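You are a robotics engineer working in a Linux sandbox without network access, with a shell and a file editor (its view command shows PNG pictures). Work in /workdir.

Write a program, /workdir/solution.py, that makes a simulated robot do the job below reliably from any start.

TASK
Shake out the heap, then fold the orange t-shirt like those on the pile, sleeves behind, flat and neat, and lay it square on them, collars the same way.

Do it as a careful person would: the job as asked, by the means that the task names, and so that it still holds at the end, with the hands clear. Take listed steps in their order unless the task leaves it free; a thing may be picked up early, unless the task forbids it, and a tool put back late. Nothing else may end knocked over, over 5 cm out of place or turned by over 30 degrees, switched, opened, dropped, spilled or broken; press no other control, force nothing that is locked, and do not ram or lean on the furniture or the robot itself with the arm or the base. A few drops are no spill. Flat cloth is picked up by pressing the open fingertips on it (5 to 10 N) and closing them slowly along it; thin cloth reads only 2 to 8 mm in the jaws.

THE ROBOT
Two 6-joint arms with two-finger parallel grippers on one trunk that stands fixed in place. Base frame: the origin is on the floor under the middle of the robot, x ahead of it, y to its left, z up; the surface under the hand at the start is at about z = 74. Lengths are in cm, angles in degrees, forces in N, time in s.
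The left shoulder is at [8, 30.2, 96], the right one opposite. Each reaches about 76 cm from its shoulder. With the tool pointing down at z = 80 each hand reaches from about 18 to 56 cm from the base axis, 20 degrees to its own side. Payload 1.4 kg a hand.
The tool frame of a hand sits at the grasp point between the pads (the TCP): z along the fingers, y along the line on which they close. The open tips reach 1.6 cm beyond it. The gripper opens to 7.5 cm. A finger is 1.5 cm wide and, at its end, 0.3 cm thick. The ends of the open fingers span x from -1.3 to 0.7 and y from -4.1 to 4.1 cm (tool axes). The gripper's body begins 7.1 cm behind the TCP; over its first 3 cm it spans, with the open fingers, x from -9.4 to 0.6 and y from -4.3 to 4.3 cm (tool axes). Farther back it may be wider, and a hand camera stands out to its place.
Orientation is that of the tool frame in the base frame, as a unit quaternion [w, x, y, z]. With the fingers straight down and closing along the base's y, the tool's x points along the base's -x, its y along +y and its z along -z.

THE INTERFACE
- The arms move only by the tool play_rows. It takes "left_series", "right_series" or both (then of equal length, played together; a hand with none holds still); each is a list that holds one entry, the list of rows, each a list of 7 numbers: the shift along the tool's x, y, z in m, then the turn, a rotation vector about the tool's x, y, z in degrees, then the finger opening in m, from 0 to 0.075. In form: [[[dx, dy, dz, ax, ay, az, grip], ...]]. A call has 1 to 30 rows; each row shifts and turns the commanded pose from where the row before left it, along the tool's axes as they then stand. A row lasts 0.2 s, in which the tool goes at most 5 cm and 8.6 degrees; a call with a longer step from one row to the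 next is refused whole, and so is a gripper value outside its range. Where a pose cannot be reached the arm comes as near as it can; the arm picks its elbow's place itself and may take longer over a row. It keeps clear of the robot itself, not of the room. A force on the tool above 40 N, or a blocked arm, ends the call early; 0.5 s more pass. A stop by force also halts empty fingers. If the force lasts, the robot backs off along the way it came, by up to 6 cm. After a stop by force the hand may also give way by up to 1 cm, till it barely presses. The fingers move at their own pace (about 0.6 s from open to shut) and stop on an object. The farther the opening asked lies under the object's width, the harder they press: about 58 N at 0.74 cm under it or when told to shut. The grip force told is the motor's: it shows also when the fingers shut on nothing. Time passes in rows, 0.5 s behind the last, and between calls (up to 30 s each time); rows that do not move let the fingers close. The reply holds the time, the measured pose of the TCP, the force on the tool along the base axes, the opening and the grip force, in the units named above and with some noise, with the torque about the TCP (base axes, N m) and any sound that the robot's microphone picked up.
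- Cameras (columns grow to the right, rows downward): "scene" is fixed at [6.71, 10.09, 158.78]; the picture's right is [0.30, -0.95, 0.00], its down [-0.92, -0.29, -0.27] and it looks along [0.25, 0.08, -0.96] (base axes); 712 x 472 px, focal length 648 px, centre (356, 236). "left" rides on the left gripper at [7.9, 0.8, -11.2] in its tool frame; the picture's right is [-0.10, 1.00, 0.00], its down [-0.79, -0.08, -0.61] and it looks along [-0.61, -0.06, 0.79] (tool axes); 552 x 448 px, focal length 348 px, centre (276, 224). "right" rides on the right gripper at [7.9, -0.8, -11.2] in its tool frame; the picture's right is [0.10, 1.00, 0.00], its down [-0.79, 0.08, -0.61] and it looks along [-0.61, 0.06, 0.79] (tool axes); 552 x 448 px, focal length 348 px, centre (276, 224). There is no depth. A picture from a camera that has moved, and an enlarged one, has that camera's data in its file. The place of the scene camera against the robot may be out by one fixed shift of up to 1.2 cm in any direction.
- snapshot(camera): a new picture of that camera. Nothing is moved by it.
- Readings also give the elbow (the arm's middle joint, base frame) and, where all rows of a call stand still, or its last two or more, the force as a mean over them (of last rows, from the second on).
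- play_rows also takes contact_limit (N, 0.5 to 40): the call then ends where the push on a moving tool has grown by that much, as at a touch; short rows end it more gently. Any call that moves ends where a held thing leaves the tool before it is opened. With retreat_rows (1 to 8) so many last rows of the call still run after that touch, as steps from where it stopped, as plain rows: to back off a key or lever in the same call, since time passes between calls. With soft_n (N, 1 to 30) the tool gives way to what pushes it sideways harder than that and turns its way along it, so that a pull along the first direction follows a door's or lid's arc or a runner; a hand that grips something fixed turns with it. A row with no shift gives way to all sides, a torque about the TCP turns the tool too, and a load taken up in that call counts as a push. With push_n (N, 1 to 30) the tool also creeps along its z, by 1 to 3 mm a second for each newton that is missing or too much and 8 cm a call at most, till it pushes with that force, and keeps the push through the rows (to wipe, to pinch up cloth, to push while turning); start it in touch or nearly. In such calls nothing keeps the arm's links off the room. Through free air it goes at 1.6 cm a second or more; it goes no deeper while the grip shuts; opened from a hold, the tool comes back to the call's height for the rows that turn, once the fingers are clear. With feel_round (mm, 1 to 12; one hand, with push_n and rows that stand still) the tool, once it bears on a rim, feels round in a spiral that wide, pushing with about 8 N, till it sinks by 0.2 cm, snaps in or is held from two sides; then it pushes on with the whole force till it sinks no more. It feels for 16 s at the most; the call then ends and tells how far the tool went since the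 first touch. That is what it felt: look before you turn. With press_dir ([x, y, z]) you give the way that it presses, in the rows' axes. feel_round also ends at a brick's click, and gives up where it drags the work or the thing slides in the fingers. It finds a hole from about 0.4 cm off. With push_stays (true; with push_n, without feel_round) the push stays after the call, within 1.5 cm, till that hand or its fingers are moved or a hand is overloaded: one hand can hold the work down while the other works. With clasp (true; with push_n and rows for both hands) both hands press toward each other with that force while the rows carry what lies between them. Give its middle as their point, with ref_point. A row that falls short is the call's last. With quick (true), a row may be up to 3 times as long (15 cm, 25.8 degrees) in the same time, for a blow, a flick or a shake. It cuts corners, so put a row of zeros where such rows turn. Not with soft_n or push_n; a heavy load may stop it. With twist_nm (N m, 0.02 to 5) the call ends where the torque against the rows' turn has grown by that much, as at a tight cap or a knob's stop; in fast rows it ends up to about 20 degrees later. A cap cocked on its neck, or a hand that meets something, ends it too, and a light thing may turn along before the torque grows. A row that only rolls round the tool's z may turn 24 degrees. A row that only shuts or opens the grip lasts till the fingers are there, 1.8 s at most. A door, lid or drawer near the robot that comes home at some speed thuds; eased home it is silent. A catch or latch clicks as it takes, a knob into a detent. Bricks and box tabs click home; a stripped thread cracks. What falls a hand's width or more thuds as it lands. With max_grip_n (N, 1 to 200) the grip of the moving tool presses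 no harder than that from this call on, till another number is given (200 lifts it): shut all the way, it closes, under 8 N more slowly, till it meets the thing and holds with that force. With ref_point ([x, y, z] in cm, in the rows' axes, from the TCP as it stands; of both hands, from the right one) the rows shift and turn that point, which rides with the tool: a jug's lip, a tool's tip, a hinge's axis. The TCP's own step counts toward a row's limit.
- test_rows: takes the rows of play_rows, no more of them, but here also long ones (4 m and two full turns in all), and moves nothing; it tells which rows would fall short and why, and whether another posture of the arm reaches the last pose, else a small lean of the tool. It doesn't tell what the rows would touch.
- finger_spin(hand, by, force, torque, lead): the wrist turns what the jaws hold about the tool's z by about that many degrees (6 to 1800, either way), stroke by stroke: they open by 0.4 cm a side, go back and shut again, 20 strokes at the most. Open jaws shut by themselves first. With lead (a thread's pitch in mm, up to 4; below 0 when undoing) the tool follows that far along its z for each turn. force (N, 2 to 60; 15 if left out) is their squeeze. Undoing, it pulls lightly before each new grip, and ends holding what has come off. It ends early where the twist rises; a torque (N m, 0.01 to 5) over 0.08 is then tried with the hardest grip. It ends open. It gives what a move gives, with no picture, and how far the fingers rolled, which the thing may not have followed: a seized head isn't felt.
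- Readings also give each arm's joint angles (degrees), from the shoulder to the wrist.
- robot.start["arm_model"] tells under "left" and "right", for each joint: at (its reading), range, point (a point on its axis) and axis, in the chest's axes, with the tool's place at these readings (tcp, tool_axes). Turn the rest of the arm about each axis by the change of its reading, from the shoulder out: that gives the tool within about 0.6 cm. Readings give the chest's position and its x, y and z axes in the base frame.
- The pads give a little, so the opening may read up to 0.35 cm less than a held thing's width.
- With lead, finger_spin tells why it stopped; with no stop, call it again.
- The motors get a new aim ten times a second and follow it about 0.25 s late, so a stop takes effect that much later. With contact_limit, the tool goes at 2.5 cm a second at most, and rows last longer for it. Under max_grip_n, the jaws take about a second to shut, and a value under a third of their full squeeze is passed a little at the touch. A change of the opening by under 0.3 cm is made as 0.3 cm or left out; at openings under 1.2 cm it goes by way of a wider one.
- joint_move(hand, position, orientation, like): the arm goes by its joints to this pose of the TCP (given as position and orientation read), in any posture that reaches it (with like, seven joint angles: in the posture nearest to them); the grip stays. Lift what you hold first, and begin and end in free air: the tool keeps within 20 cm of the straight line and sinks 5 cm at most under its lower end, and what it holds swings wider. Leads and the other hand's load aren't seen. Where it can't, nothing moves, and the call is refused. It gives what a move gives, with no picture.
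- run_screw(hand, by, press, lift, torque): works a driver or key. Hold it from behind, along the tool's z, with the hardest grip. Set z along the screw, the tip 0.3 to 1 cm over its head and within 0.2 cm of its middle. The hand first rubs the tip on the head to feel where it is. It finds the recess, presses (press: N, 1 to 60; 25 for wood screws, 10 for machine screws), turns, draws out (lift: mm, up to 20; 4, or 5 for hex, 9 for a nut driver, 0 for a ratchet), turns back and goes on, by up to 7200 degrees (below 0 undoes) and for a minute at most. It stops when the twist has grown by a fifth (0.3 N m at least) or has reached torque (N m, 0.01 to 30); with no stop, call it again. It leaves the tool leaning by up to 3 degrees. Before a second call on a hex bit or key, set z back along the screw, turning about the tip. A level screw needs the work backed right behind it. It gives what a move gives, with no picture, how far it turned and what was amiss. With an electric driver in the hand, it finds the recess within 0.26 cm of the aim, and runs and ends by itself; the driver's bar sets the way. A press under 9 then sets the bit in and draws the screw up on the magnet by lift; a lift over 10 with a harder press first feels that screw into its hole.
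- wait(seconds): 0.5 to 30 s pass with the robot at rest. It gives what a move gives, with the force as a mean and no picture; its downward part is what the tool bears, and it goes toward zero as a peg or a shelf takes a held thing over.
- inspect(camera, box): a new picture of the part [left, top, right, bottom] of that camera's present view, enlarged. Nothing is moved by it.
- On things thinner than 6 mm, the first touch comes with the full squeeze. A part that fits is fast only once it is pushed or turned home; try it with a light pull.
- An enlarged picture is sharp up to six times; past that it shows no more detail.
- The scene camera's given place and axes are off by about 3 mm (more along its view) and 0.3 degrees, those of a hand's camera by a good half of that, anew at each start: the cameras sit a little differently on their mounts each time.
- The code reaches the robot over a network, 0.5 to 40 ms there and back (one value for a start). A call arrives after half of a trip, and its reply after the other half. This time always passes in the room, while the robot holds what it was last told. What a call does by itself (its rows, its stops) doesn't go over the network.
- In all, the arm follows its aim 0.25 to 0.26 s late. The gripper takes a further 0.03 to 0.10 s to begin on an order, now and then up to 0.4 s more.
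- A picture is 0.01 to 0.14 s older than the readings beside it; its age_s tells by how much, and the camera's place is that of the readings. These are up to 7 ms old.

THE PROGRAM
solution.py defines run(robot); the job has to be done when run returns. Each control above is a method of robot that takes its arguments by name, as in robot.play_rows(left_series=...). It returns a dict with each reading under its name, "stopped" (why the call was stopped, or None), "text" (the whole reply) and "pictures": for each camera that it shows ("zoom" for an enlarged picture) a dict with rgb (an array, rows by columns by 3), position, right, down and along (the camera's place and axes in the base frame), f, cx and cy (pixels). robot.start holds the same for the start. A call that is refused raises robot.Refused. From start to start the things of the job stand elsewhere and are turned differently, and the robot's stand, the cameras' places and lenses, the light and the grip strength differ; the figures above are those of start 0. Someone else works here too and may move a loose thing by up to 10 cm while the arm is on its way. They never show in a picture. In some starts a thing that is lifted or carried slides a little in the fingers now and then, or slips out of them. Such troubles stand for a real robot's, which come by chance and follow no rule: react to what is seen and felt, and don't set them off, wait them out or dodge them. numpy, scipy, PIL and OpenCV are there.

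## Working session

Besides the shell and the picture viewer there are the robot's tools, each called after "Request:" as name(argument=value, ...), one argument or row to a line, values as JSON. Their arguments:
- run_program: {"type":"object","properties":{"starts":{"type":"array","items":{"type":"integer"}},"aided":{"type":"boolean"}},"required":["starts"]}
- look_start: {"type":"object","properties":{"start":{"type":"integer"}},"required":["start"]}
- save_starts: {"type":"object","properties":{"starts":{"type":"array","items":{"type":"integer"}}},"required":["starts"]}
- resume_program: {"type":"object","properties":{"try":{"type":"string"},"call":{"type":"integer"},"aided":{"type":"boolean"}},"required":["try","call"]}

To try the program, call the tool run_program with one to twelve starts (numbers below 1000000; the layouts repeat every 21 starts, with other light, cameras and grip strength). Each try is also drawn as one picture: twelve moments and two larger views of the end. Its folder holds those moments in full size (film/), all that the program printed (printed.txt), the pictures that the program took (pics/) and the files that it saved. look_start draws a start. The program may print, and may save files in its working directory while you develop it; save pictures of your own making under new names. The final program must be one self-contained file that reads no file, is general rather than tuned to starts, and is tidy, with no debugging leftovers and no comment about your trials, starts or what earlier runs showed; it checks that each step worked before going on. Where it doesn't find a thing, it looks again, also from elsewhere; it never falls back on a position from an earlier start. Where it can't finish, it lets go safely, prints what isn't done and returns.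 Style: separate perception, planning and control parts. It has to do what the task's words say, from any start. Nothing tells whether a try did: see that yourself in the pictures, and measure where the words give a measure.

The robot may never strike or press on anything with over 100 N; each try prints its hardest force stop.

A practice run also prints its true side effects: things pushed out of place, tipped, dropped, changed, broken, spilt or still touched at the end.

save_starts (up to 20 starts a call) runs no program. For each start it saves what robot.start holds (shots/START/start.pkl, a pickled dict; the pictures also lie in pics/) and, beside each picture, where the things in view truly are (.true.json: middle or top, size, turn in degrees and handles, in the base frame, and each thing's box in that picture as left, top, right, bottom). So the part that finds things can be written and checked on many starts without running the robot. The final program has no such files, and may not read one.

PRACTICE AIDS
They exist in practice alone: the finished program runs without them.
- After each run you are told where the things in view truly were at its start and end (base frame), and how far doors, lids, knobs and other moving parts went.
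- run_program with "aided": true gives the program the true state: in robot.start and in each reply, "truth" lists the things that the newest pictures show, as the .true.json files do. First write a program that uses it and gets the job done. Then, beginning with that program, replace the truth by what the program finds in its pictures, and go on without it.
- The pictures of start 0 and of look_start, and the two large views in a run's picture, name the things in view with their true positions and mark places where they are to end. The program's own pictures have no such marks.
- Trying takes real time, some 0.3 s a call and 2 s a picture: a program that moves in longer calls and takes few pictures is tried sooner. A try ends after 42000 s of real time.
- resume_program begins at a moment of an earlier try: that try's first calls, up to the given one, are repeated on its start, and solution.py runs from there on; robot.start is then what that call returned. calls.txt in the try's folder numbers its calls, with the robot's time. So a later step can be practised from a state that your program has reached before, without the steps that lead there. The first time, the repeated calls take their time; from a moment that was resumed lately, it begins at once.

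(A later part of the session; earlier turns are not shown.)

```bash
cd /workdir && cat src/d_planning.py
```

```text
# ------------------------------------------------------------------ planning

OPEN = 0.075
PRESS = 7.0
CLASP = 8.0
PINCH_REACH = 57.5
HAND_CAMERA = {side: (vec(7.9, 0.8 * sign, -11.2), np.array([[-0.1 * sign, 1, 0], [-0.79, -0.08 * sign, -0.61],
                                                             [-0.61, -0.06 * sign, 0.79]])) for side, sign in SIGN.items()}
FINGER_FLANKS = np.array([[x, y, z] for z, xs, half in ((-1.0, (0.7, -1.9), 1.2), (-3.5, (0.7, -2.9), 2.5))
                          for x in xs for y in (half, -half)])

Pinch = namedtuple("Pinch", "spot closing slack yaw", defaults=(90.0, None))
Pinch.__doc__ = "Where to pinch, the line to close along and its leeway, and the tool's preferred yaw."


class Path:
    """A way for one hand, built piece by piece; the n-th pieces of two hands' paths are played together."""

    PARTS = np.linspace(0, 1, 17)[1:, None]

    def __init__(self, side, point, frame, grip):
        self.side = side
        self.points, self.frames, self.grips, self.rows = point[None], frame[None], vec(grip), vec(0)

    @property
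    def end(self):
        return self.points[-1]

    def _extend(self, points, frames, grip, rows):
        count = len(self.PARTS)
        self.points, self.frames = np.concatenate([self.points, points]), np.concatenate([self.frames, frames])
        self.grips = np.append(self.grips, np.full(count, self.grips[-1] if grip is None else grip))
        self.rows = np.append(self.rows, np.full(count, rows / count))
        return self

    def line(self, point, frame=None, grip=None, rows=0, fit=True):
        """Go straight, in at least this many rows; with fit, the tool is turned where the arm's limits call for it."""
        start, point = self.frames[-1], np.asarray(point, float)
        frame = start if frame is None else frame
        spin = Rotation.from_matrix(start.T @ (fit_frame(self.side, point, frame) if fit else frame)).as_rotvec()
        points = self.end + self.PARTS * (point - self.end)
        frames = start @ Rotation.from_rotvec(self.PARTS * spin).as_matrix()
        return self._extend(points, fit_frames(self.side, points, frames) if fit else frames, grip, rows)

    def swing(self, point, frame, grip=None):
        """Go by turning each joint evenly, no lower than the lower end."""
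        first, _ = solve_arm(self.side, self.end, self.frames[-1])
        last, _ = solve_arm(self.side, point, fit_frame(self.side, point, frame))
        chain, frames = arm_chain(self.side, first + self.PARTS * (last - first))
        points = chain[:, -1] + (1 - self.PARTS) * (self.end - arm_chain(self.side, first)[0][-1])
        points[:, 2] = np.maximum(points[:, 2], min(self.end[2], point[2]))
        return self._extend(points, fit_frames(self.side, points, frames), grip, 0)

    def rise(self, height):
        return self.line(self.end + max(0, height - self.end[2]) * UP, fit=False)

    def stay(self, rows, grip=None):
        """Hold still; while the fingers move the hand creeps up, as rows at rest would wait for them."""
        return self.line(self.end + (0 if grip is None else 0.15 * rows) * UP, None, grip, rows, False)


def sample_paths(paths, speed, turn_rate):
    """Cut paths into rows of at most this length and turn: for each hand a list of (point, frame, grip)."""
    effort = np.zeros(max(len(path.points) for path in paths))
    for path in paths:
        steps = np.max([norm(np.diff(path.points, axis=0)) / speed, path.rows[1:],
                        angle_between(path.frames[1:], path.frames[:-1]) / turn_rate], 0)
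        effort[1:len(steps) + 1] = np.maximum(effort[1:len(steps) + 1], steps)
    clock = np.cumsum(effort + 1e-6)
    ticks = np.linspace(clock[0], clock[-1], max(1, int(np.ceil(clock[-1] - 0.02))) + 1)[1:]
    poses = {}
    for path in paths:
        index = np.minimum(np.interp(ticks, clock, np.arange(len(clock))), len(path.points) - 1)
        low = np.minimum(index.astype(int), len(path.points) - 2)
        part = (index - low)[:, None]
        spin = Rotation.from_matrix(np.swapaxes(path.frames[low], 1, 2) @ path.frames[low + 1]).as_rotvec()
        poses[path.side] = list(zip(path.points[low] + part * (path.points[low + 1] - path.points[low]),
                                    path.frames[low] @ Rotation.from_rotvec(part * spin).as_matrix(),
                                    path.grips[np.round(index).astype(int)]))
    return poses


def leaning(side, point, yaw=None, ahead=None):
    """The most upright tool frame with this yaw that reaches a point; it leans no farther outward than ahead."""
    heading = heading_of(side, point)
    yaw = heading if yaw is None else heading + np.clip(wrap(yaw - heading), -100, 100)
    if ahead is not None:
        heading -= SIGN[side] * max(0, SIGN[side] * wrap(heading - ahead) - 10)
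    tilt = np.arange(-25, 125, 2.5)
    frames = turn(2, heading) @ turn(1, -tilt) @ tool_frame(yaw - heading, 90)
    short = np.maximum(2 - margins(side, np.tile(point, (len(tilt), 1)), frames).min(-1), 0)
    return frames[(np.abs(tilt) + 30 * short).argmin()]


def parked(side):
    """A pose that leaves the scene camera's view of the table free."""
    point = at_height(shoulder(side)[:2] + 26 * towards(62 * SIGN[side]), 100)
    return point, leaning(side, point)


def viewpoint(side, spots, other):
    """The pose from which the hand's camera sees most of these spots steeply, past the fingers and without glare."""
    radius, swing, height, tilt, twist = (grid.ravel() for grid in np.meshgrid(
        np.arange(22, 50, 5), np.arange(-45, 46, 11.25), (97, 103, 109), (-8, 0, 10, 20, 30), np.arange(-100, 101, 25)))
    heading = heading_of(side, spots.mean(0)) + swing
    points = shoulder(side) * vec(1, 1, 0) + np.column_stack([(radius * towards(heading)).T, height])
    frames = turn(2, heading) @ turn(1, -tilt) @ tool_frame(twist, 90)
    good = reachable(side, points, frames)
    points, frames, twist = points[good], frames[good], twist[good]
    mount, axes = HAND_CAMERA[side]
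    rays = at_height(spots, TABLE + 2) - in_tool(points, frames, mount[None])
    right, down, along = np.moveaxis(rays @ frames @ axes.T, -1, 0)
    right, down = np.abs(right) / np.maximum(along, 0.1), down / np.maximum(along, 0.1)
    free = (right < 0.7) & (down > -0.56) & (down < 0.28) & (right > 0.08 + 0.6 * (down + 0.17))
    score = (free * ramp(-unit(rays)[..., 2], 0.5, 0.8) * (1 - 0.6 * glare(rays))).mean(1) - 0.0005 * np.abs(twist)
    best = score.argsort()[::-1][:200]
    poses = {side: (points[best], frames[best]), OTHER[side]: other[:2]}
    best = best[(clearance(poses[LEFT], poses[RIGHT]) > 5).argmax()]
    return points[best], frames[best]


def pinch_options(side, pinch):
    """Poses with the open fingertips on the table round the spot, and what each costs; the best come first."""
    heading = heading_of(side, pinch.spot)
    yaw, pitch = (grid.ravel() for grid in np.meshgrid(heading + np.arange(-115, 116, 10), np.arange(45, 121, 7.5)))
    twist = np.abs(wrap(2 * (yaw - pinch.closing - 90)) / 2)
    frames = tool_frame(yaw, pitch)
    points = at_height(pinch.spot, TABLE) - TIP * frames[:, :, 2]
    good = reachable(side, points - UP, frames) & reachable(side, points + 5 * UP, frames) & (twist <= pinch.slack + 5)
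    cost = twist * min(1, 30 / pinch.slack) + 0.6 * np.abs(pitch - 90) + 0.1 * np.abs(wrap(yaw - heading))
    if pinch.yaw is not None:
        cost += np.maximum(0, np.abs(wrap(yaw - pinch.yaw)) - 20)
    best = [k for k in cost.argsort() if good[k]][:60]
    if not best or radius_of(side, pinch.spot) > PINCH_REACH + 3:
        raise Trouble("the cloth lies out of reach")
    return points[best], frames[best], cost[best]


def plan_pinches(pinches, resting):
    """Poses for one or two pinches at once that keep the arms apart; a hand without one stays at its resting pose."""
    options = {side: pinch_options(side, pinches[side]) if side in pinches
               else (resting[side][0][None], resting[side][1][None], vec(0)) for side in SIDES}
    (left, left_frames, left_cost), (right, right_frames, right_cost) = options[LEFT], options[RIGHT]
    gap = np.min([clearance((left[:, None] + lift * (LEFT in pinches) * UP, left_frames[:, None]),
                            (right[None] + lift * (RIGHT in pinches) * UP, right_frames[None])) for lift in (0, 8)], 0)
    cost = left_cost[:, None] + right_cost + 30 * np.maximum(0, 3.5 - gap)
    i, j = np.unravel_index(cost.argmin(), cost.shape)
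    if gap[i, j] < 1:
        raise Trouble("the arms would meet")
    chosen = {LEFT: (left[i], left_frames[i]), RIGHT: (right[j], right_frames[j])}
    return {side: chosen[side] for side in pinches}


def clasp_frames(side, tips, inward):
    """Steadily turning frames that put the shut fingertips at these points with the fingers clear of the pile."""
    yaw, ahead, across = (grid.ravel() for grid in np.meshgrid(np.arange(-180, 180, 15), *[np.arange(-48, 49, 8)] * 2))
    frames = turn(1, ahead) @ turn(0, across) @ tool_frame(yaw, 90)
    lean = np.degrees(np.arccos(-frames[:, 2, 2]))
    flanks = in_tool(-TIP * frames[:, :, 2], frames, FINGER_FLANKS)
    total, steps = None, []
    for tip, push in zip(tips, inward):
        points = tip - TIP * frames[:, :, 2]
        room = np.min([margins(side, points + shift, frames).min(-1) for shift in (-3 * push, 3 * push)], 0)
        cost = 0.3 * lean + 12 * np.maximum((flanks @ push).max(-1) - 0.3, 0) + 6 * np.maximum(3 - room, 0)
        keep = cost.argsort()[:250]
        cost, before = cost[keep], None
        if steps:
            change = angle_between(frames[keep][:, None], frames[steps[-1][0]])
            ways = total + 0.04 * change ** 2
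            cost, before = cost + ways.min(1), ways.argmin(1)
        total = cost
        steps.append((keep, before, room[keep]))
    k, chosen = total.argmin(), []
    for keep, before, room in steps[::-1]:
        if room[k] < -4:
            raise Trouble("the pile is out of reach")
        chosen.append(frames[keep[k]])
        k = before[k] if before is not None else k
    return np.array(chosen[::-1])


def plan_slide(start, goal):
    """For each hand the poses along the pile's way, and the direction in which it presses on the pile's side."""
    angle = wrap(goal.heading - start.heading)
    stops = [Place(start.origin + part * (goal.origin - start.origin), start.heading + part * angle)
             for part in np.linspace(0, 1, 7)]
    plans = {}
    for side in SIDES:
        tips = at_height([stop.spot(-13, SIGN[side] * (BOARD_SIZE[1] / 2 + 0.5)) for stop in stops], TABLE + 0.3)
        inward = at_height([towards(stop.heading - 90 * SIGN[side]) for stop in stops], 0)
        frames = clasp_frames(side, tips, inward)
        plans[side] = (tips - TIP * frames[:, :, 2], frames, inward)
    return plans
```

```bash
cd /workdir && cat src/e_control.py src/f_task.py dev/hooks.py
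```

```text
# ------------------------------------------------------------------ control


class Arms:
    """Drives both hands and keeps track of what they were last told."""

    def __init__(self, robot):
        self.robot, self.state = robot, robot.start
        self.command = {side: (*self.pose(side), OPEN) for side in SIDES}

    def pose(self, side):
        w, x, y, z = self.state[side + "_orientation"]
        return vec(*self.state[side + "_position"]), Rotation.from_quat([x, y, z, w]).as_matrix()

    def gap(self, side):
        return self.state[side + "_finger_gap"]

    def holds(self, side):
        return self.command[side][2] == 0 and self.gap(side) > 0.07

    def path(self, side):
        return Path(side, *self.command[side])

    def play(self, poses, **options):
        """Play one row for each (point, frame, grip); a call that ends early is a Trouble."""
        for first in range(0, len(next(iter(poses.values()))), 30):
            series, before = {}, dict(self.command)
            for side, steps in poses.items():
                rows = []
                for point, frame, grip in steps[first:first + 30]:
                    origin, axes, _ = self.command[side]
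                    spin = Rotation.from_matrix(axes.T @ frame).as_rotvec(degrees=True)
                    rows.append([*map(float, axes.T @ (point - origin) / 100), *map(float, spin), round(float(grip), 4)])
                    self.command[side] = (point, frame, grip)
                series[side + "_series"] = [rows]
            note("check", self, poses, first)
            try:
                self.state = self.robot.play_rows(**series, **options)
            except self.robot.Refused as refusal:
                self.command = before
                raise Trouble(f"a move was refused: {refusal}")
            note("moved", self, poses)
            if self.state["stopped"] or "out of reach" in self.state["text"]:
                for side in poses:
                    self.command[side] = (*self.pose(side), self.command[side][2])
                raise Trouble(f"a move ended early: {self.state['stopped'] or 'out of reach'}")

    def follow(self, paths, speed=4.6):
        """Play paths together at this many cm a row."""
        if speed > 5:
            self.play(sample_paths(list(paths), speed, 2 * speed), quick=True)
        else:
            self.play(sample_paths(list(paths), speed, 8))

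    def travel(self, goals, grip=None, low=None):
        """Swing free hands to their poses, one after the other if they would meet; then straight down to low."""
        plans = []
        for late in (None, *goals):
            paths = {}
            for side in SIDES:
                path = paths[side] = self.path(side)
                path.rise(min(85, goals[side][0][2]) if side in goals else 0)
                for its_turn in (side != late, side == late):
                    path.swing(*goals[side], grip) if its_turn and side in goals else path.stay(0)
            gap = clearance(*[(paths[side].points, paths[side].frames) for side in SIDES])[len(Path.PARTS):].min()
            plans.append((gap, paths))
            if gap > 2.5:
                break
        paths = max(plans, key=lambda plan: plan[0])[1]
        if low is not None:
            for side in goals:
                paths[side].stay(0.7).line(*low[side], rows=2, fit=False)
        self.follow([paths[side] for side in goals], speed=8)

    def hover(self, pinches, opening):
        """Bring the open fingers just over the places to pinch; gives the poses at which they touch the table."""
        poses = plan_pinches(pinches, self.command)
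        self.travel({side: (point + 8 * UP, frame) for side, (point, frame) in poses.items()}, opening,
                    {side: (point + 2 * UP, frame) for side, (point, frame) in poses.items()})
        return poses

    def press_and_close(self, poses, force=PRESS):
        """Press the open fingertips on the cloth and shut them along it; tells whether each hand caught some."""
        paths = []
        for side, (point, frame) in poses.items():
            point = point - at_height(0.4 * towards(heading_of(side, point)), 0)
            path = self.path(side).line(point, frame, rows=2, fit=False)
            paths.append(path.line(*braced(side, point, frame, -force * UP), rows=3, fit=False).stay(1).stay(3, 0))
        self.follow(paths)
        return all(self.holds(side) for side in poses)

    def let_go(self, sides=SIDES):
        """Open the fingers a little, then lift them off the cloth."""
        paths = [self.path(side).stay(2, max(0.03, self.command[side][2])) for side in sides]
        self.follow([path.line(path.end + max(0, min(7, 110 - path.end[2])) * UP) for path in paths])

    def slide_pile(self, start, goal):
        """Set the shut fingertips on the table, clasp the board by its edges and slide it with the pile."""
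        plans = plan_slide(start, goal)
        beside = {side: (points[0] - 3 * inward[0], frames[0]) for side, (points, frames, inward) in plans.items()}
        self.travel({side: (point + 11 * UP, frame) for side, (point, frame) in beside.items()}, 0.0,
                    {side: (point + 1.5 * UP, frame) for side, (point, frame) in beside.items()})
        paths = []
        for side, (points, frames, inward) in plans.items():
            path = self.path(side).line(*braced(side, *beside[side], -3 * UP), rows=4, fit=False)
            for point, frame, push in zip(points, frames, inward):
                path.line(*braced(side, point, frame, CLASP * push - 3 * UP), fit=False)
            paths.append(path.stay(2))
        self.follow(paths, speed=2.0)
        self.follow(self.path(side).line(points[-1] - inward[-1], frames[-1], rows=2, fit=False)
                    .line(points[-1] - 3 * inward[-1] + 2 * UP, rows=1, fit=False).line(points[-1] - 3 * inward[-1] + 12 * UP)
                    for side, (points, frames, inward) in plans.items())


class Eyes:
    """Takes pictures, and remembers how each camera renders the table."""

    def __init__(self, robot, arms):
        self.robot, self.arms, self.wood_colours = robot, arms, {}

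    def _view(self, camera, picture):
        hand = (*self.arms.pose(camera), self.arms.gap(camera)) if camera in SIDES else None
        view = View(picture, hand, self.wood_colours.get(camera))
        self.wood_colours[camera] = view.wood_colour
        note("view", camera, picture, view)
        return view

    def look(self, *cameras):
        """A view from each camera, and a closer, darker one where part of the table is burnt out."""
        views = []
        for camera in cameras:
            view = self._view(camera, self.robot.snapshot(camera=camera)["pictures"][camera])
            views.append(view)
            box = view.burnt_box()
            if box:
                views.append(self._view(camera, self.robot.inspect(camera=camera, box=box)["pictures"]["zoom"]))
        return views

    def look_at(self, spots):
        """Views of some spots for each hand named, from a pose made for them."""
        goals = {}
        for side in spots:
            goals[side] = viewpoint(side, spots[side], goals.get(OTHER[side], self.arms.command[OTHER[side]]))
        self.arms.travel(goals, 0.0)
        return self.look(*spots)
# ------------------------------------------------------------------ the job

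WORK_PILE = Place(vec(46.0, -35.0), -62.0)


class Job:
    def __init__(self, robot):
        self.arms = Arms(robot)
        self.eyes = Eyes(robot, self.arms)
        self.pile = self.home = None

    def locate_pile(self, guess=None):
        """Look over the pile, and again from elsewhere as long as it isn't seen well."""
        self.arms.travel({side: parked(side) for side in SIDES}, 0.0)
        views = self.eyes.look("scene")
        searched = [Place(shoulder(RIGHT)[:2] + 40 * towards(heading), 0.0) for heading in (-5, -55, 40)]
        place = guess or searched.pop(0)
        for _ in range(5):
            spots = np.array([place.spot(u, v) for u in np.linspace(-20, 20, 7) for v in np.linspace(-17, 17, 6)])
            unseen = np.abs(cloth_vote(views, at_height(spots, TABLE + 2)[None])[0]) < 0.6
            views += self.eyes.look_at({RIGHT: np.concatenate([spots, spots[unseen], spots[unseen]])})
            self.pile, quality = find_pile(views, guess)
            note("pile", self.pile, quality)
            if quality > 0.7:
                return self.pile
            guess, place = None, self.pile if quality > 0.35 or not searched else searched.pop(0)
        raise Trouble("the pile was not found")

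    def move_pile(self, goal, distance, angle):
        """Slide the pile till it is within this distance and angle of the goal."""
        for _ in range(4):
            if norm(self.pile.origin - goal.origin) < distance and abs(wrap(self.pile.heading - goal.heading)) < angle:
                return
            self.arms.slide_pile(self.pile, goal)
            self.locate_pile(goal)
        raise Trouble("the pile did not slide as wanted")
# ---- development only
import time as _time, pickle as _pickle, sys as _sys, os as _os, glob as _glob, traceback as _tb
np.set_printoptions(suppress=True, precision=1, linewidth=250)
_D = {'t': _time.time(), 'calls': 0, 'job': None, 'ck': [], 'views': [], 'truth': None}
def log(*a):
    with open('log.txt', 'a') as f: print(*a, file=f)
def _who():
    f = _sys._getframe(2); names = []
    while f and f.f_code.co_name not in ('run', 'go'):
        if f.f_code.co_name not in ('play', 'follow', '<listcomp>', '<genexpr>', '_view'): names.append(f.f_code.co_name)
        f = f.f_back
    return '<'.join(names[:3])
def _truth(r):
    out = ''
    for t in r.get('truth') or []:
        if t['name'] == 'orange t-shirt' and _os.environ.get('NOT'): pass
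        elif t['name'] == 'orange t-shirt': out += f" T {t['own_corners']} neck {t['neck']} open {t['lies_open']} top {t['top_z']}"
        elif t['name'].startswith(('folded', 'shirt board')): out += f" P{t['centre'][2]:.0f} {t['centre'][:2]} {t['yaw'] + 90}"
    return out
class Spy:
    def __init__(s, robot): s.r = robot; s.start = robot.start; s.Refused = robot.Refused
    def __getattr__(s, name):
        def call(**kw):
            _D['calls'] += 1; r = getattr(s.r, name)(**kw); _D['last'] = r
            return r
        return call
def _state(job):
    return {'command': dict(job.arms.command), 'woods': dict(job.eyes.wood_colours),
            'job': {k: (('Place', v.origin, v.heading) if isinstance(v, Place) else v) for k, v in job.__dict__.items() if k not in ('arms', 'eyes')}}
def note(kind, *a):
    if kind == 'check':
        b, poses, first = a; n = len(next(iter(poses.values()))[first:first + 30])
        for side, steps in poses.items():
            P = np.array([s[0] for s in steps[first:first + n]]); m = margins(side, P, np.array([s[1] for s in steps[first:first + n]])); m[P[:, 2] < 77.5, -1] = 0
            if m.min() < -3.5: k = m.min(1).argmin(); log('WARN reach', _who(), side, P[k], m[k].argmin(), round(m.min(), 1))
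        cl = min(clearance(*[(poses[s][k] if s in poses else b.command[s])[:2] for s in SIDES]) for k in range(first, first + n))
        if cl < 2: log('WARN clearance', _who(), round(cl, 1))
    elif kind == 'moved':
        b, poses = a; r = b.state; out = f"#{_D['calls']} [{_who()}] {_time.time() - _D['t']:.0f}s t={r['clock']}"; _D['t'] = _time.time()
        for s in poses:
            p, R = b.pose(s); out += f" | {s[0]} {p} e{p - b.command[s][0]} {angle_between(R, b.command[s][1]):.0f}d F{np.round(r[s + '_wrist_force']).astype(int)} g{b.gap(s)}"
        for l in r['text'].split('\n'):
            if l and not (l.startswith(('left_', 'right_', 'chest', 'clock')) or 'joints allow' in l): out += '\n    ! ' + l
        log(out)
        if _D['job']:
            _D['ck'].append((r['clock'], list(r['left_position']) + list(r['right_position']), _state(_D['job']))); _pickle.dump(_D['ck'], open('ck.pkl', 'wb'))
    elif kind == 'view':
        cam, pic, v = a; r = _D['last']
        _D['views'].append({'call': _D['calls'], 'camera': cam, 'zoom': 'zoom' in r['pictures'], 'who': _who(), 'hand': v.hand, 'wood': v.wood_colour, 'truth': r.get('truth'),
                            'poses': {s: _D['job'].arms.pose(s) for s in SIDES}, 'state': _state(_D['job'])})
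        _pickle.dump(_D['views'], open('views.pkl', 'wb')); t = _truth(r)
        log(f"#{_D['calls']} see {cam}{'(zoom)' if 'zoom' in r['pictures'] else ''}{t if t != _D['truth'] else ''}"); _D['truth'] = t or _D['truth']
    else:
        log('  ', kind, *[(f'({x.origin[0]:.1f},{x.origin[1]:.1f},{x.heading:.1f})' if isinstance(x, Place) else round(float(x), 2) if isinstance(x, (float, np.floating)) else x) for x in a])
def make_job(robot, resume=None):
    job = _D['job'] = Job(Spy(robot))
    if resume:
        r = robot.start; key = np.array(list(r['left_position']) + list(r['right_position']))
        ck = [c for f in _glob.glob(f'/workdir/runs/{resume}/ck.pkl') for c in _pickle.load(open(f, 'rb'))]
        c = min(ck, key=lambda c: abs(c[0] - r['clock']) + norm(key - c[1])); log('restore', c[0], r['clock'], norm(key - c[1]))
        job.arms.command = c[2]['command']; job.eyes.wood_colours = c[2]['woods']
        job.__dict__.update({k: (Place(*v[1:]) if isinstance(v, tuple) and v[:1] == ('Place',) else v) for k, v in c[2]['job'].items()})
    return job
def run(robot):
    try: go(robot)
    except Trouble as e: log('TROUBLE', e)
    except Exception: log('CRASH', _tb.format_exc())
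```

```bash
cd /workdir; cat tmp/t9.py; cat dev/off.py
```

```text
import sys; sys.path.insert(0,'/workdir/dev')
from off import *
G=at_height(GRID[::2,::2],74); C=0.5
def mean(im,w,s): 
    return blur(im*(w[...,None] if im.ndim==3 else w),s/C)/((blur(w,s/C)+1e-4)[...,None] if im.ndim==3 else blur(w,s/C)+1e-4)
def features(v,ref):
    rgb=v.sample(blur(v.rgb,1.0),G); free=(v.sample(v.free,G)>.99)*(v.steepness(G)>.45)*1.0
    L=np.log(rgb+14); tint=np.stack([L[...,0]-L[...,1],L[...,1]-L[...,2]],-1)-ref; red,green=rgb[...,0],rgb[...,1]
    warm=free*(tint[...,1]>-.33)*(tint[...,0]+.3*ramp(red,225,248)>-.2)*(red>45)
    band=mean(L[...,2],warm,.5)-mean(L[...,2],warm,1.3)
    gx,gy=np.gradient(band); mag=np.hypot(gx,gy)+1e-6; w=np.minimum(mag/.012,1)**2
    c,s=w*(gx*gx-gy*gy)/mag**2,w*2*gx*gy/mag**2
    grain=np.hypot(mean(c,warm,2.0),mean(s,warm,2.0))
    burnt=ramp(red,225,248)
    def orange(t,g): 
        a=t[...,0]-.15*t[...,1]+.03*ramp(g,110,160); return a+burnt*(t[...,1]+.16*ramp(g,160,225)-.05-a)
    o=orange(tint,green)
    w=warm*ramp(grain,.6,.85)*ramp(o,.17,.11)
    for it in range(2):
        near=blur(w,3/C); far=blur(w,10/C)
        loc=(blur(o*w,3/C)+.3*blur(o*w,10/C))/(near+.3*far+.01)
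        w=w*ramp(o-loc,.1,.05)
    return dict(o=o,loc=loc,grain=grain,warm=warm,burnt=burnt,green=green,rgb=rgb,tint=tint)
if __name__=='__main__':
    D=[]; ims=[]; rng=np.random.default_rng(0)
    for d in sorted(glob.glob('runs/031_*')+glob.glob('runs/032_*')):
        s=int(d.split('start')[1]); P=true_pile(s)
        if P is None: continue
        heap=vec(*truth(s)['orange t-shirt']['centre'][:2])
        for k,r in enumerate([r for r in run_views(d[5:]) if r['state']['job']['home'] is None][:6]):
            v=r['load'](); f=features(v,USUAL_WOOD if r['wood'] is None else r['wood']); T=v.through(G,79); l=P.local(T)
            clo=(P.outside(T,FOLDED_SIZE)<-2.5)&~((np.abs(l[...,1])<9)&(l[...,0]>-14)&(l[...,0]<6))
            tab=(v.off_pile(G,P,BOARD_SIZE,74,79)>2.5)&(norm(v.through(G,82)[...,:2]-heap)>22)&(norm(G[...,:2]-heap)>19)&(G[...,0]>27)&(G[...,0]<80)&(G[...,1]>-57)&(G[...,1]<48)
            ok=(f['warm']>0)&(v.steepness(G)>.6)&(f['green']<232)
            for y,m in ((1,clo&ok),(0,tab&ok)):
                X=np.stack([f[n][m] for n in ('o','loc','grain','burnt','green')],-1); X=X[rng.permutation(len(X))[:1500]]; D.append(np.c_[X,np.full(len(X),y)])
            e=f['o']-f['loc']; miss=(e[clo&ok]<.07).mean() if (clo&ok).sum()>200 else 0; fa=(e[tab&ok]>.07).mean() if (tab&ok).sum()>200 else 0
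            if miss>.12 or fa>.03: print(d[5:],k,r['camera'],r['zoom'],round(miss,2),round(fa,3),np.round(r['wood']*100) if r['wood'] is not None else None)
            if (miss>.12 or fa>.03) and len(ims)<48:
                c=lambda a:(a*f['warm'])[30:190,70:320][::-1,::-1]
                ims+=[f['rgb'][30:190,70:320][::-1,::-1],c(f['grain']*300),c(128+f['o']*500),c(128+(f['o']-f['loc'])*500)]
    D=np.concatenate(D); np.save('tmp/pix.npy',D); y=D[:,-1]
    def fit(X,name):
        X=np.c_[X,np.ones(len(X))]; w=np.zeros(X.shape[1])
        for _ in range(25):
            p=1/(1+np.exp(-np.clip(X@w,-30,30))); w+=np.linalg.solve((X.T*(p*(1-p)))@X+1e-3*np.eye(len(w)),X.T@(y-p))
        print(name,'miss cloth %.3f false cloth %.4f'%((p[y==1]<.5).mean(),(p[y==0]>.5).mean()),(w/w[0]).round(3).tolist(),round(w[0]))
    fit(D[:,:1],'abs'); fit(D[:,:2],'loc'); fit(D[:,[0,2]],'grain'); fit(D[:,:3],'both'); fit(np.c_[D[:,:4],ramp(D[:,4],160,225)],'all')
    show(ims,8)
import sys,json,glob,pickle,os,time; sys.path.insert(0,'/workdir/dev')
from sol import *
np.set_printoptions(suppress=True,precision=1,linewidth=200)
CAM={LEFT:(vec(7.9,.8,-11.2),np.array([[-.1,.995,0],[-.79,-.08,-.61],[-.61,-.06,.79]])),RIGHT:(vec(7.9,-.8,-11.2),np.array([[.1,.995,0],[-.79,.08,-.61],[-.61,.06,.79]]))}
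def load(f):
    j=json.load(open(f[:-4]+'.json')); j['rgb']=cv2.imread(f)[...,::-1].copy(); return j
def view(f,gap=0.0,side=None,wood=None):
    p=load(f); side=side or next((a for a in SIDES if f.endswith(a+'.png')),None)
    if side is None: return View(p,None,wood)
    A=np.array([p['right'],p['down'],p['along']]); U,_,V=np.linalg.svd(A.T@CAM[side][1]); F=U@V
    return View(p,(vec(*p['position'])-F@CAM[side][0],F,gap),wood)
def paint(v):
    c=v.cloth[...,None]*vec(255,80,0)+v.wood[...,None]*vec(60,160,60)+v.grey[...,None]*vec(110,110,130)+v.ink[...,None]*vec(-100,140,120)
    return np.clip(c,0,255).astype('u1')
def show(ims,cols,w=None,out='/workdir/tmp/m.png'):
    h=max(i.shape[0] for i in ims); W=max(i.shape[1] for i in ims); T=[]
    for i in ims:
        i=np.clip(i,0,255).astype('u1'); c=np.zeros((h,W,3),'u1'); c[:i.shape[0],:i.shape[1]]=i if i.ndim==3 else i[...,None]; T.append(c if w is None else cv2.resize(c,(w,int(h*w/W)),interpolation=cv2.INTER_AREA))
    while len(T)%cols: T.append(T[0]*0)
    cv2.imwrite(out,np.vstack([np.hstack(T[k:k+cols]) for k in range(0,len(T),cols)])[...,::-1])
def truth(s):
    "things by name for a layout"
    out={}
    for k in (s,s%21,s%21+21):
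        for f in sorted(glob.glob(f'/workdir/shots/{k}/pics/*.true.json')):
            for t in json.load(open(f))['things']:
                n=t['name']+(' low' if t['name'].startswith('folded') and t['centre'][2]<77 else ''); out.setdefault(n,t)
    return out
def true_pile(s):
    T=truth(s); t=T.get('folded orange t-shirt') or T.get('shirt board')
    return None if t is None else Place(vec(*t['centre'][:2]),t['yaw']+90)
def true_pile(s):
    T=truth(s); t=T.get('folded orange t-shirt') or T.get('shirt board')
    for f in [] if t else glob.glob('/workdir/runs/030_start*/data.pkl'):
        if int(f.split('start')[1].split('/')[0])%21==s%21:
            for e in pickle.load(open(f,'rb')):
                if e[0]=='truth':
                    for x in e[2] or []:
                        if x['name'].startswith('folded') and x['centre'][2]>77: t=t or x
    return None if t is None else Place(vec(*t['centre'][:2]),t['yaw']+90)
def run_views(run):
    "the Views of a dev run, with their records"
    out=[]
    R=pickle.load(open(f'/workdir/runs/{run}/views.pkl','rb')); F=sorted(glob.glob(f'/workdir/runs/{run}/pics/*.png'))
    for r,f in zip(R,F[len(F)-len(R):]):
        assert f.endswith(('zoom' if r['zoom'] else r['camera'])+'.png'),f
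        r['load']=(lambda f=f,r=r,wood='run': View(load(f),r['hand'],r['wood'] if isinstance(wood,str) else wood)); r['file']=f; out.append(r)
    return out
```

```bash
cd /workdir && cat dev/e9.py; cat dev/mock.py; cat dev/dry.sh; cat dev/t_pile.py; ls runs | tail -20; ls dev tmp shots | head -150
```

```text
import sys; sys.path.insert(0,'/workdir/dev')
from arm import *
import arm
L,R=LEFT,RIGHT
def run(robot):
    try: go(robot)
    except SystemExit as e: log('ABORT',e)
def go(robot):
    b=Arms(robot); b.restore('028_start13')
    arm.VIEW={L:(vec(30,52,105),72),R:(vec(30,-22,105),72)}
    ca=2.7; ax=towards(ca); lat=towards(ca+90); m=vec(23.6,10.2)
    K={a:m+30.7*ax+SIGN[a]*21.7*lat for a in SIDES}
    tg=pinch_pair({a:(*K[a],ca+90) for a in SIDES}); pinch(b,tg,opening=.05)
    Y={a:yaw_of(tg[a][1])-ca for a in SIDES}; mid=(K[L]+K[R])/2; half=22.1; O=vec(36,22); ph=-25
    hold(b,{a:ridge([(0,82),(0,105)],half,ca,Y,mid)[a]+ridge([(8,120)],half,ph,Y,O)[a] for a in SIDES},'liftK',stay=5,speed=4,ahead=ph); log('span',span(b)); shirt(b)
    strokes(b,ridge([(20,120),(32,115),(34,121),(33,112),(32,100),(29,89)],half,ph,Y,O),'flingK',ahead=ph)
    hold(b,ridge([(15,81),(3,78.5),(0,77)],half,ph,Y,O),'layK',speed=3.5,ahead=ph)
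    p={a:b.pose(a)[0][:2] for a in SIDES}
    retreat(b); t=look(b)
    lat=unit(p[L]-p[R]); ax=vec(lat[1],-lat[0]); ca=bearing(ax); m=(p[L]+p[R])/2
    pts=blob(b.snap('scene'),m+15*ax); u=(pts-m)@ax; w=(pts-m)@lat; e=w[np.abs(u-5)<1.5]; e=e[np.abs(e)<27]; c=(e.min()+e.max())/2; u0=u[np.abs(w-c+14.3)<1].min()
    log('c',c,'w',e.max()-e.min(),'u0',u0,'hem',[(np.round((vec(*h[:2])-m)@ax-u0,1),np.round((vec(*h[:2])-m)@lat-c,1)) for h in t['own_corners']+[t['neck']]])
    B=m+(u0+1.8)*ax+(c-14.3)*lat; A=B+27*ax
    tg=pinch_pair({L:(*B,ca+90),R:(*A,ca+90)},yaws={a:(ca,20) for a in SIDES}); pinch(b,tg,opening=.045); b.snap(L); b.snap(R)
    Y={a:yaw_of(tg[a][1])-ca-90 for a in SIDES}; half=13.8; mid=(A+B)/2
    W={a:ridge([(0,82),(4,100)],half,ca+90,Y,mid)[a]+ridge([(0,116)],half,35,Y,(42,8))[a]+ridge([(34,124)],half,0,Y,(0,10))[a] for a in SIDES}
    hold(b,W,'liftJ',stay=5,speed=3,ahead=None); log('span',span(b)); shirt(b); b.snap(L); b.snap(R)
    hold(b,ridge([(38,118),(56,105.5)],half,0,Y,(0,10)),'outJ',speed=2.5); shirt(b)
    hold(b,ridge([(52,103),(27,79.5),(26,77.3)],half,0,Y,(0,10)),'layJ',speed=2.5)
    retreat(b); t=look(b)
"dry run: python3 dev/mock.py START  (kinematics only; pictures are rendered from a toy world)"
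import sys, pickle, json, runpy, os, numpy as np
sys.path.insert(0,'/workdir/dev')
from off import *
class Refused(Exception): pass
class Mock:
    Refused=Refused
    def __init__(s,i):
        s.start=pickle.load(open(f'/workdir/shots/{i}/start.pkl','rb')); s.clock=0; s.i=i; s.pose={}
        for a in SIDES:
            w,x,y,z=s.start[a+'_orientation']; s.pose[a]=[vec(*s.start[a+'_position']),Rotation.from_quat([x,y,z,w]).as_matrix(),.075]
    def reply(s):
        r=dict(s.start); r['pictures']={}; r['text']=''; r['clock']=round(s.clock,1); r['stopped']=None
        for a,(p,R,g) in s.pose.items():
            q=Rotation.from_matrix(R).as_quat(); r[a+'_position']=list(p); r[a+'_orientation']=[q[3],*q[:3]]; r[a+'_finger_gap']=max(g*100,0.3)
        return r
    def play_rows(s,left_series=None,right_series=None,quick=False,**kw):
        for a,ser in (('left',left_series),('right',right_series)):
            if ser is None: continue
            rows=ser[0]; assert 1<=len(rows)<=30; k=3 if quick else 1
            for i,row in enumerate(rows):
                if np.linalg.norm(row[:3])>.05*k+1e-9 or np.linalg.norm(row[3:6])>8.6*k or not 0<=row[6]<=.075: raise Refused(f'{a} {i} {row}')
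                p,R,_=s.pose[a]; s.pose[a]=[p+R@vec(*row[:3])*100,R@Rotation.from_rotvec(row[3:6],degrees=True).as_matrix(),row[6]]
        s.clock+=.2*len(rows)+.5
        return s.reply()
    def wait(s,seconds): s.clock+=seconds; return s.reply()
    def snapshot(s,camera): return {'pictures':{camera:s.start['pictures'][camera]}}
    def inspect(s,camera,box): return {'pictures':{'zoom':s.start['pictures'][camera]}}
if __name__=='__main__':
    G={}; exec(open('/workdir/solution.py').read(),G); G['START']=int(sys.argv[1]); G['true_pile']=true_pile
    if len(sys.argv)>2: exec(open(sys.argv[2]).read(),G)
    G['run'](Mock(int(sys.argv[1])))
#!/bin/bash
mkdir -p /workdir/tmp/dry; cd /workdir/tmp/dry; rm -f log.txt; python3 /workdir/dev/mock.py "$@" 2>&1 | tail -8; grep -A12 CRASH log.txt; grep -E "WARN|TROUBLE" log.txt | head -12; grep ' t=' log.txt | tail -1 | cut -c1-60
def go(robot):
    _os.environ['NOT'] = '1'
    job = make_job(robot)
    job.home = job.locate_pile()
    job.arms.slide_pile(job.pile, WORK_PILE); job.locate_pile(WORK_PILE)
    job.arms.slide_pile(job.pile, job.home); job.locate_pile(job.home)
031_start0
031_start1
031_start10
031_start16
031_start17
031_start18
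031_start19
031_start20
031_start26
031_start3
031_start6
031_start9
032_start0
032_start1
032_start10
032_start18
032_start19
032_start26
032_start3
032_start9
dev:
__pycache__
arm.py
chain.py
ctl.py
dry.sh
e10.py
e7.py
e9.py
flingopt.py
hooks.py
kin.py
mock.py
mont.py
mot.py
off.py
sol.py
t_pile.py
top.py
top2.py

shots:
0
1
10
11
12
13
14
15
16
17
18
19
2
20
21
22
23
24
25
26
27
28
29
3
30
31
32
33
34
35
36
37
38
39
4
5
6
7
8
9

tmp:
chroma.py
cmd.pkl
dry
fake.py
fitclear.py
jpose.py
k.py
kin0.py
kopt.py
log.txt
m.png
m2.png
m_a.png
m_b.png
pix.npy
r_a.png
rect.py
rows.pkl
stiff.py
t1.py
t2.py
t3.py
t4.py
t5.py
t6.py
t7.py
t8.py
t9.py
tab.py
tk
view.py
```

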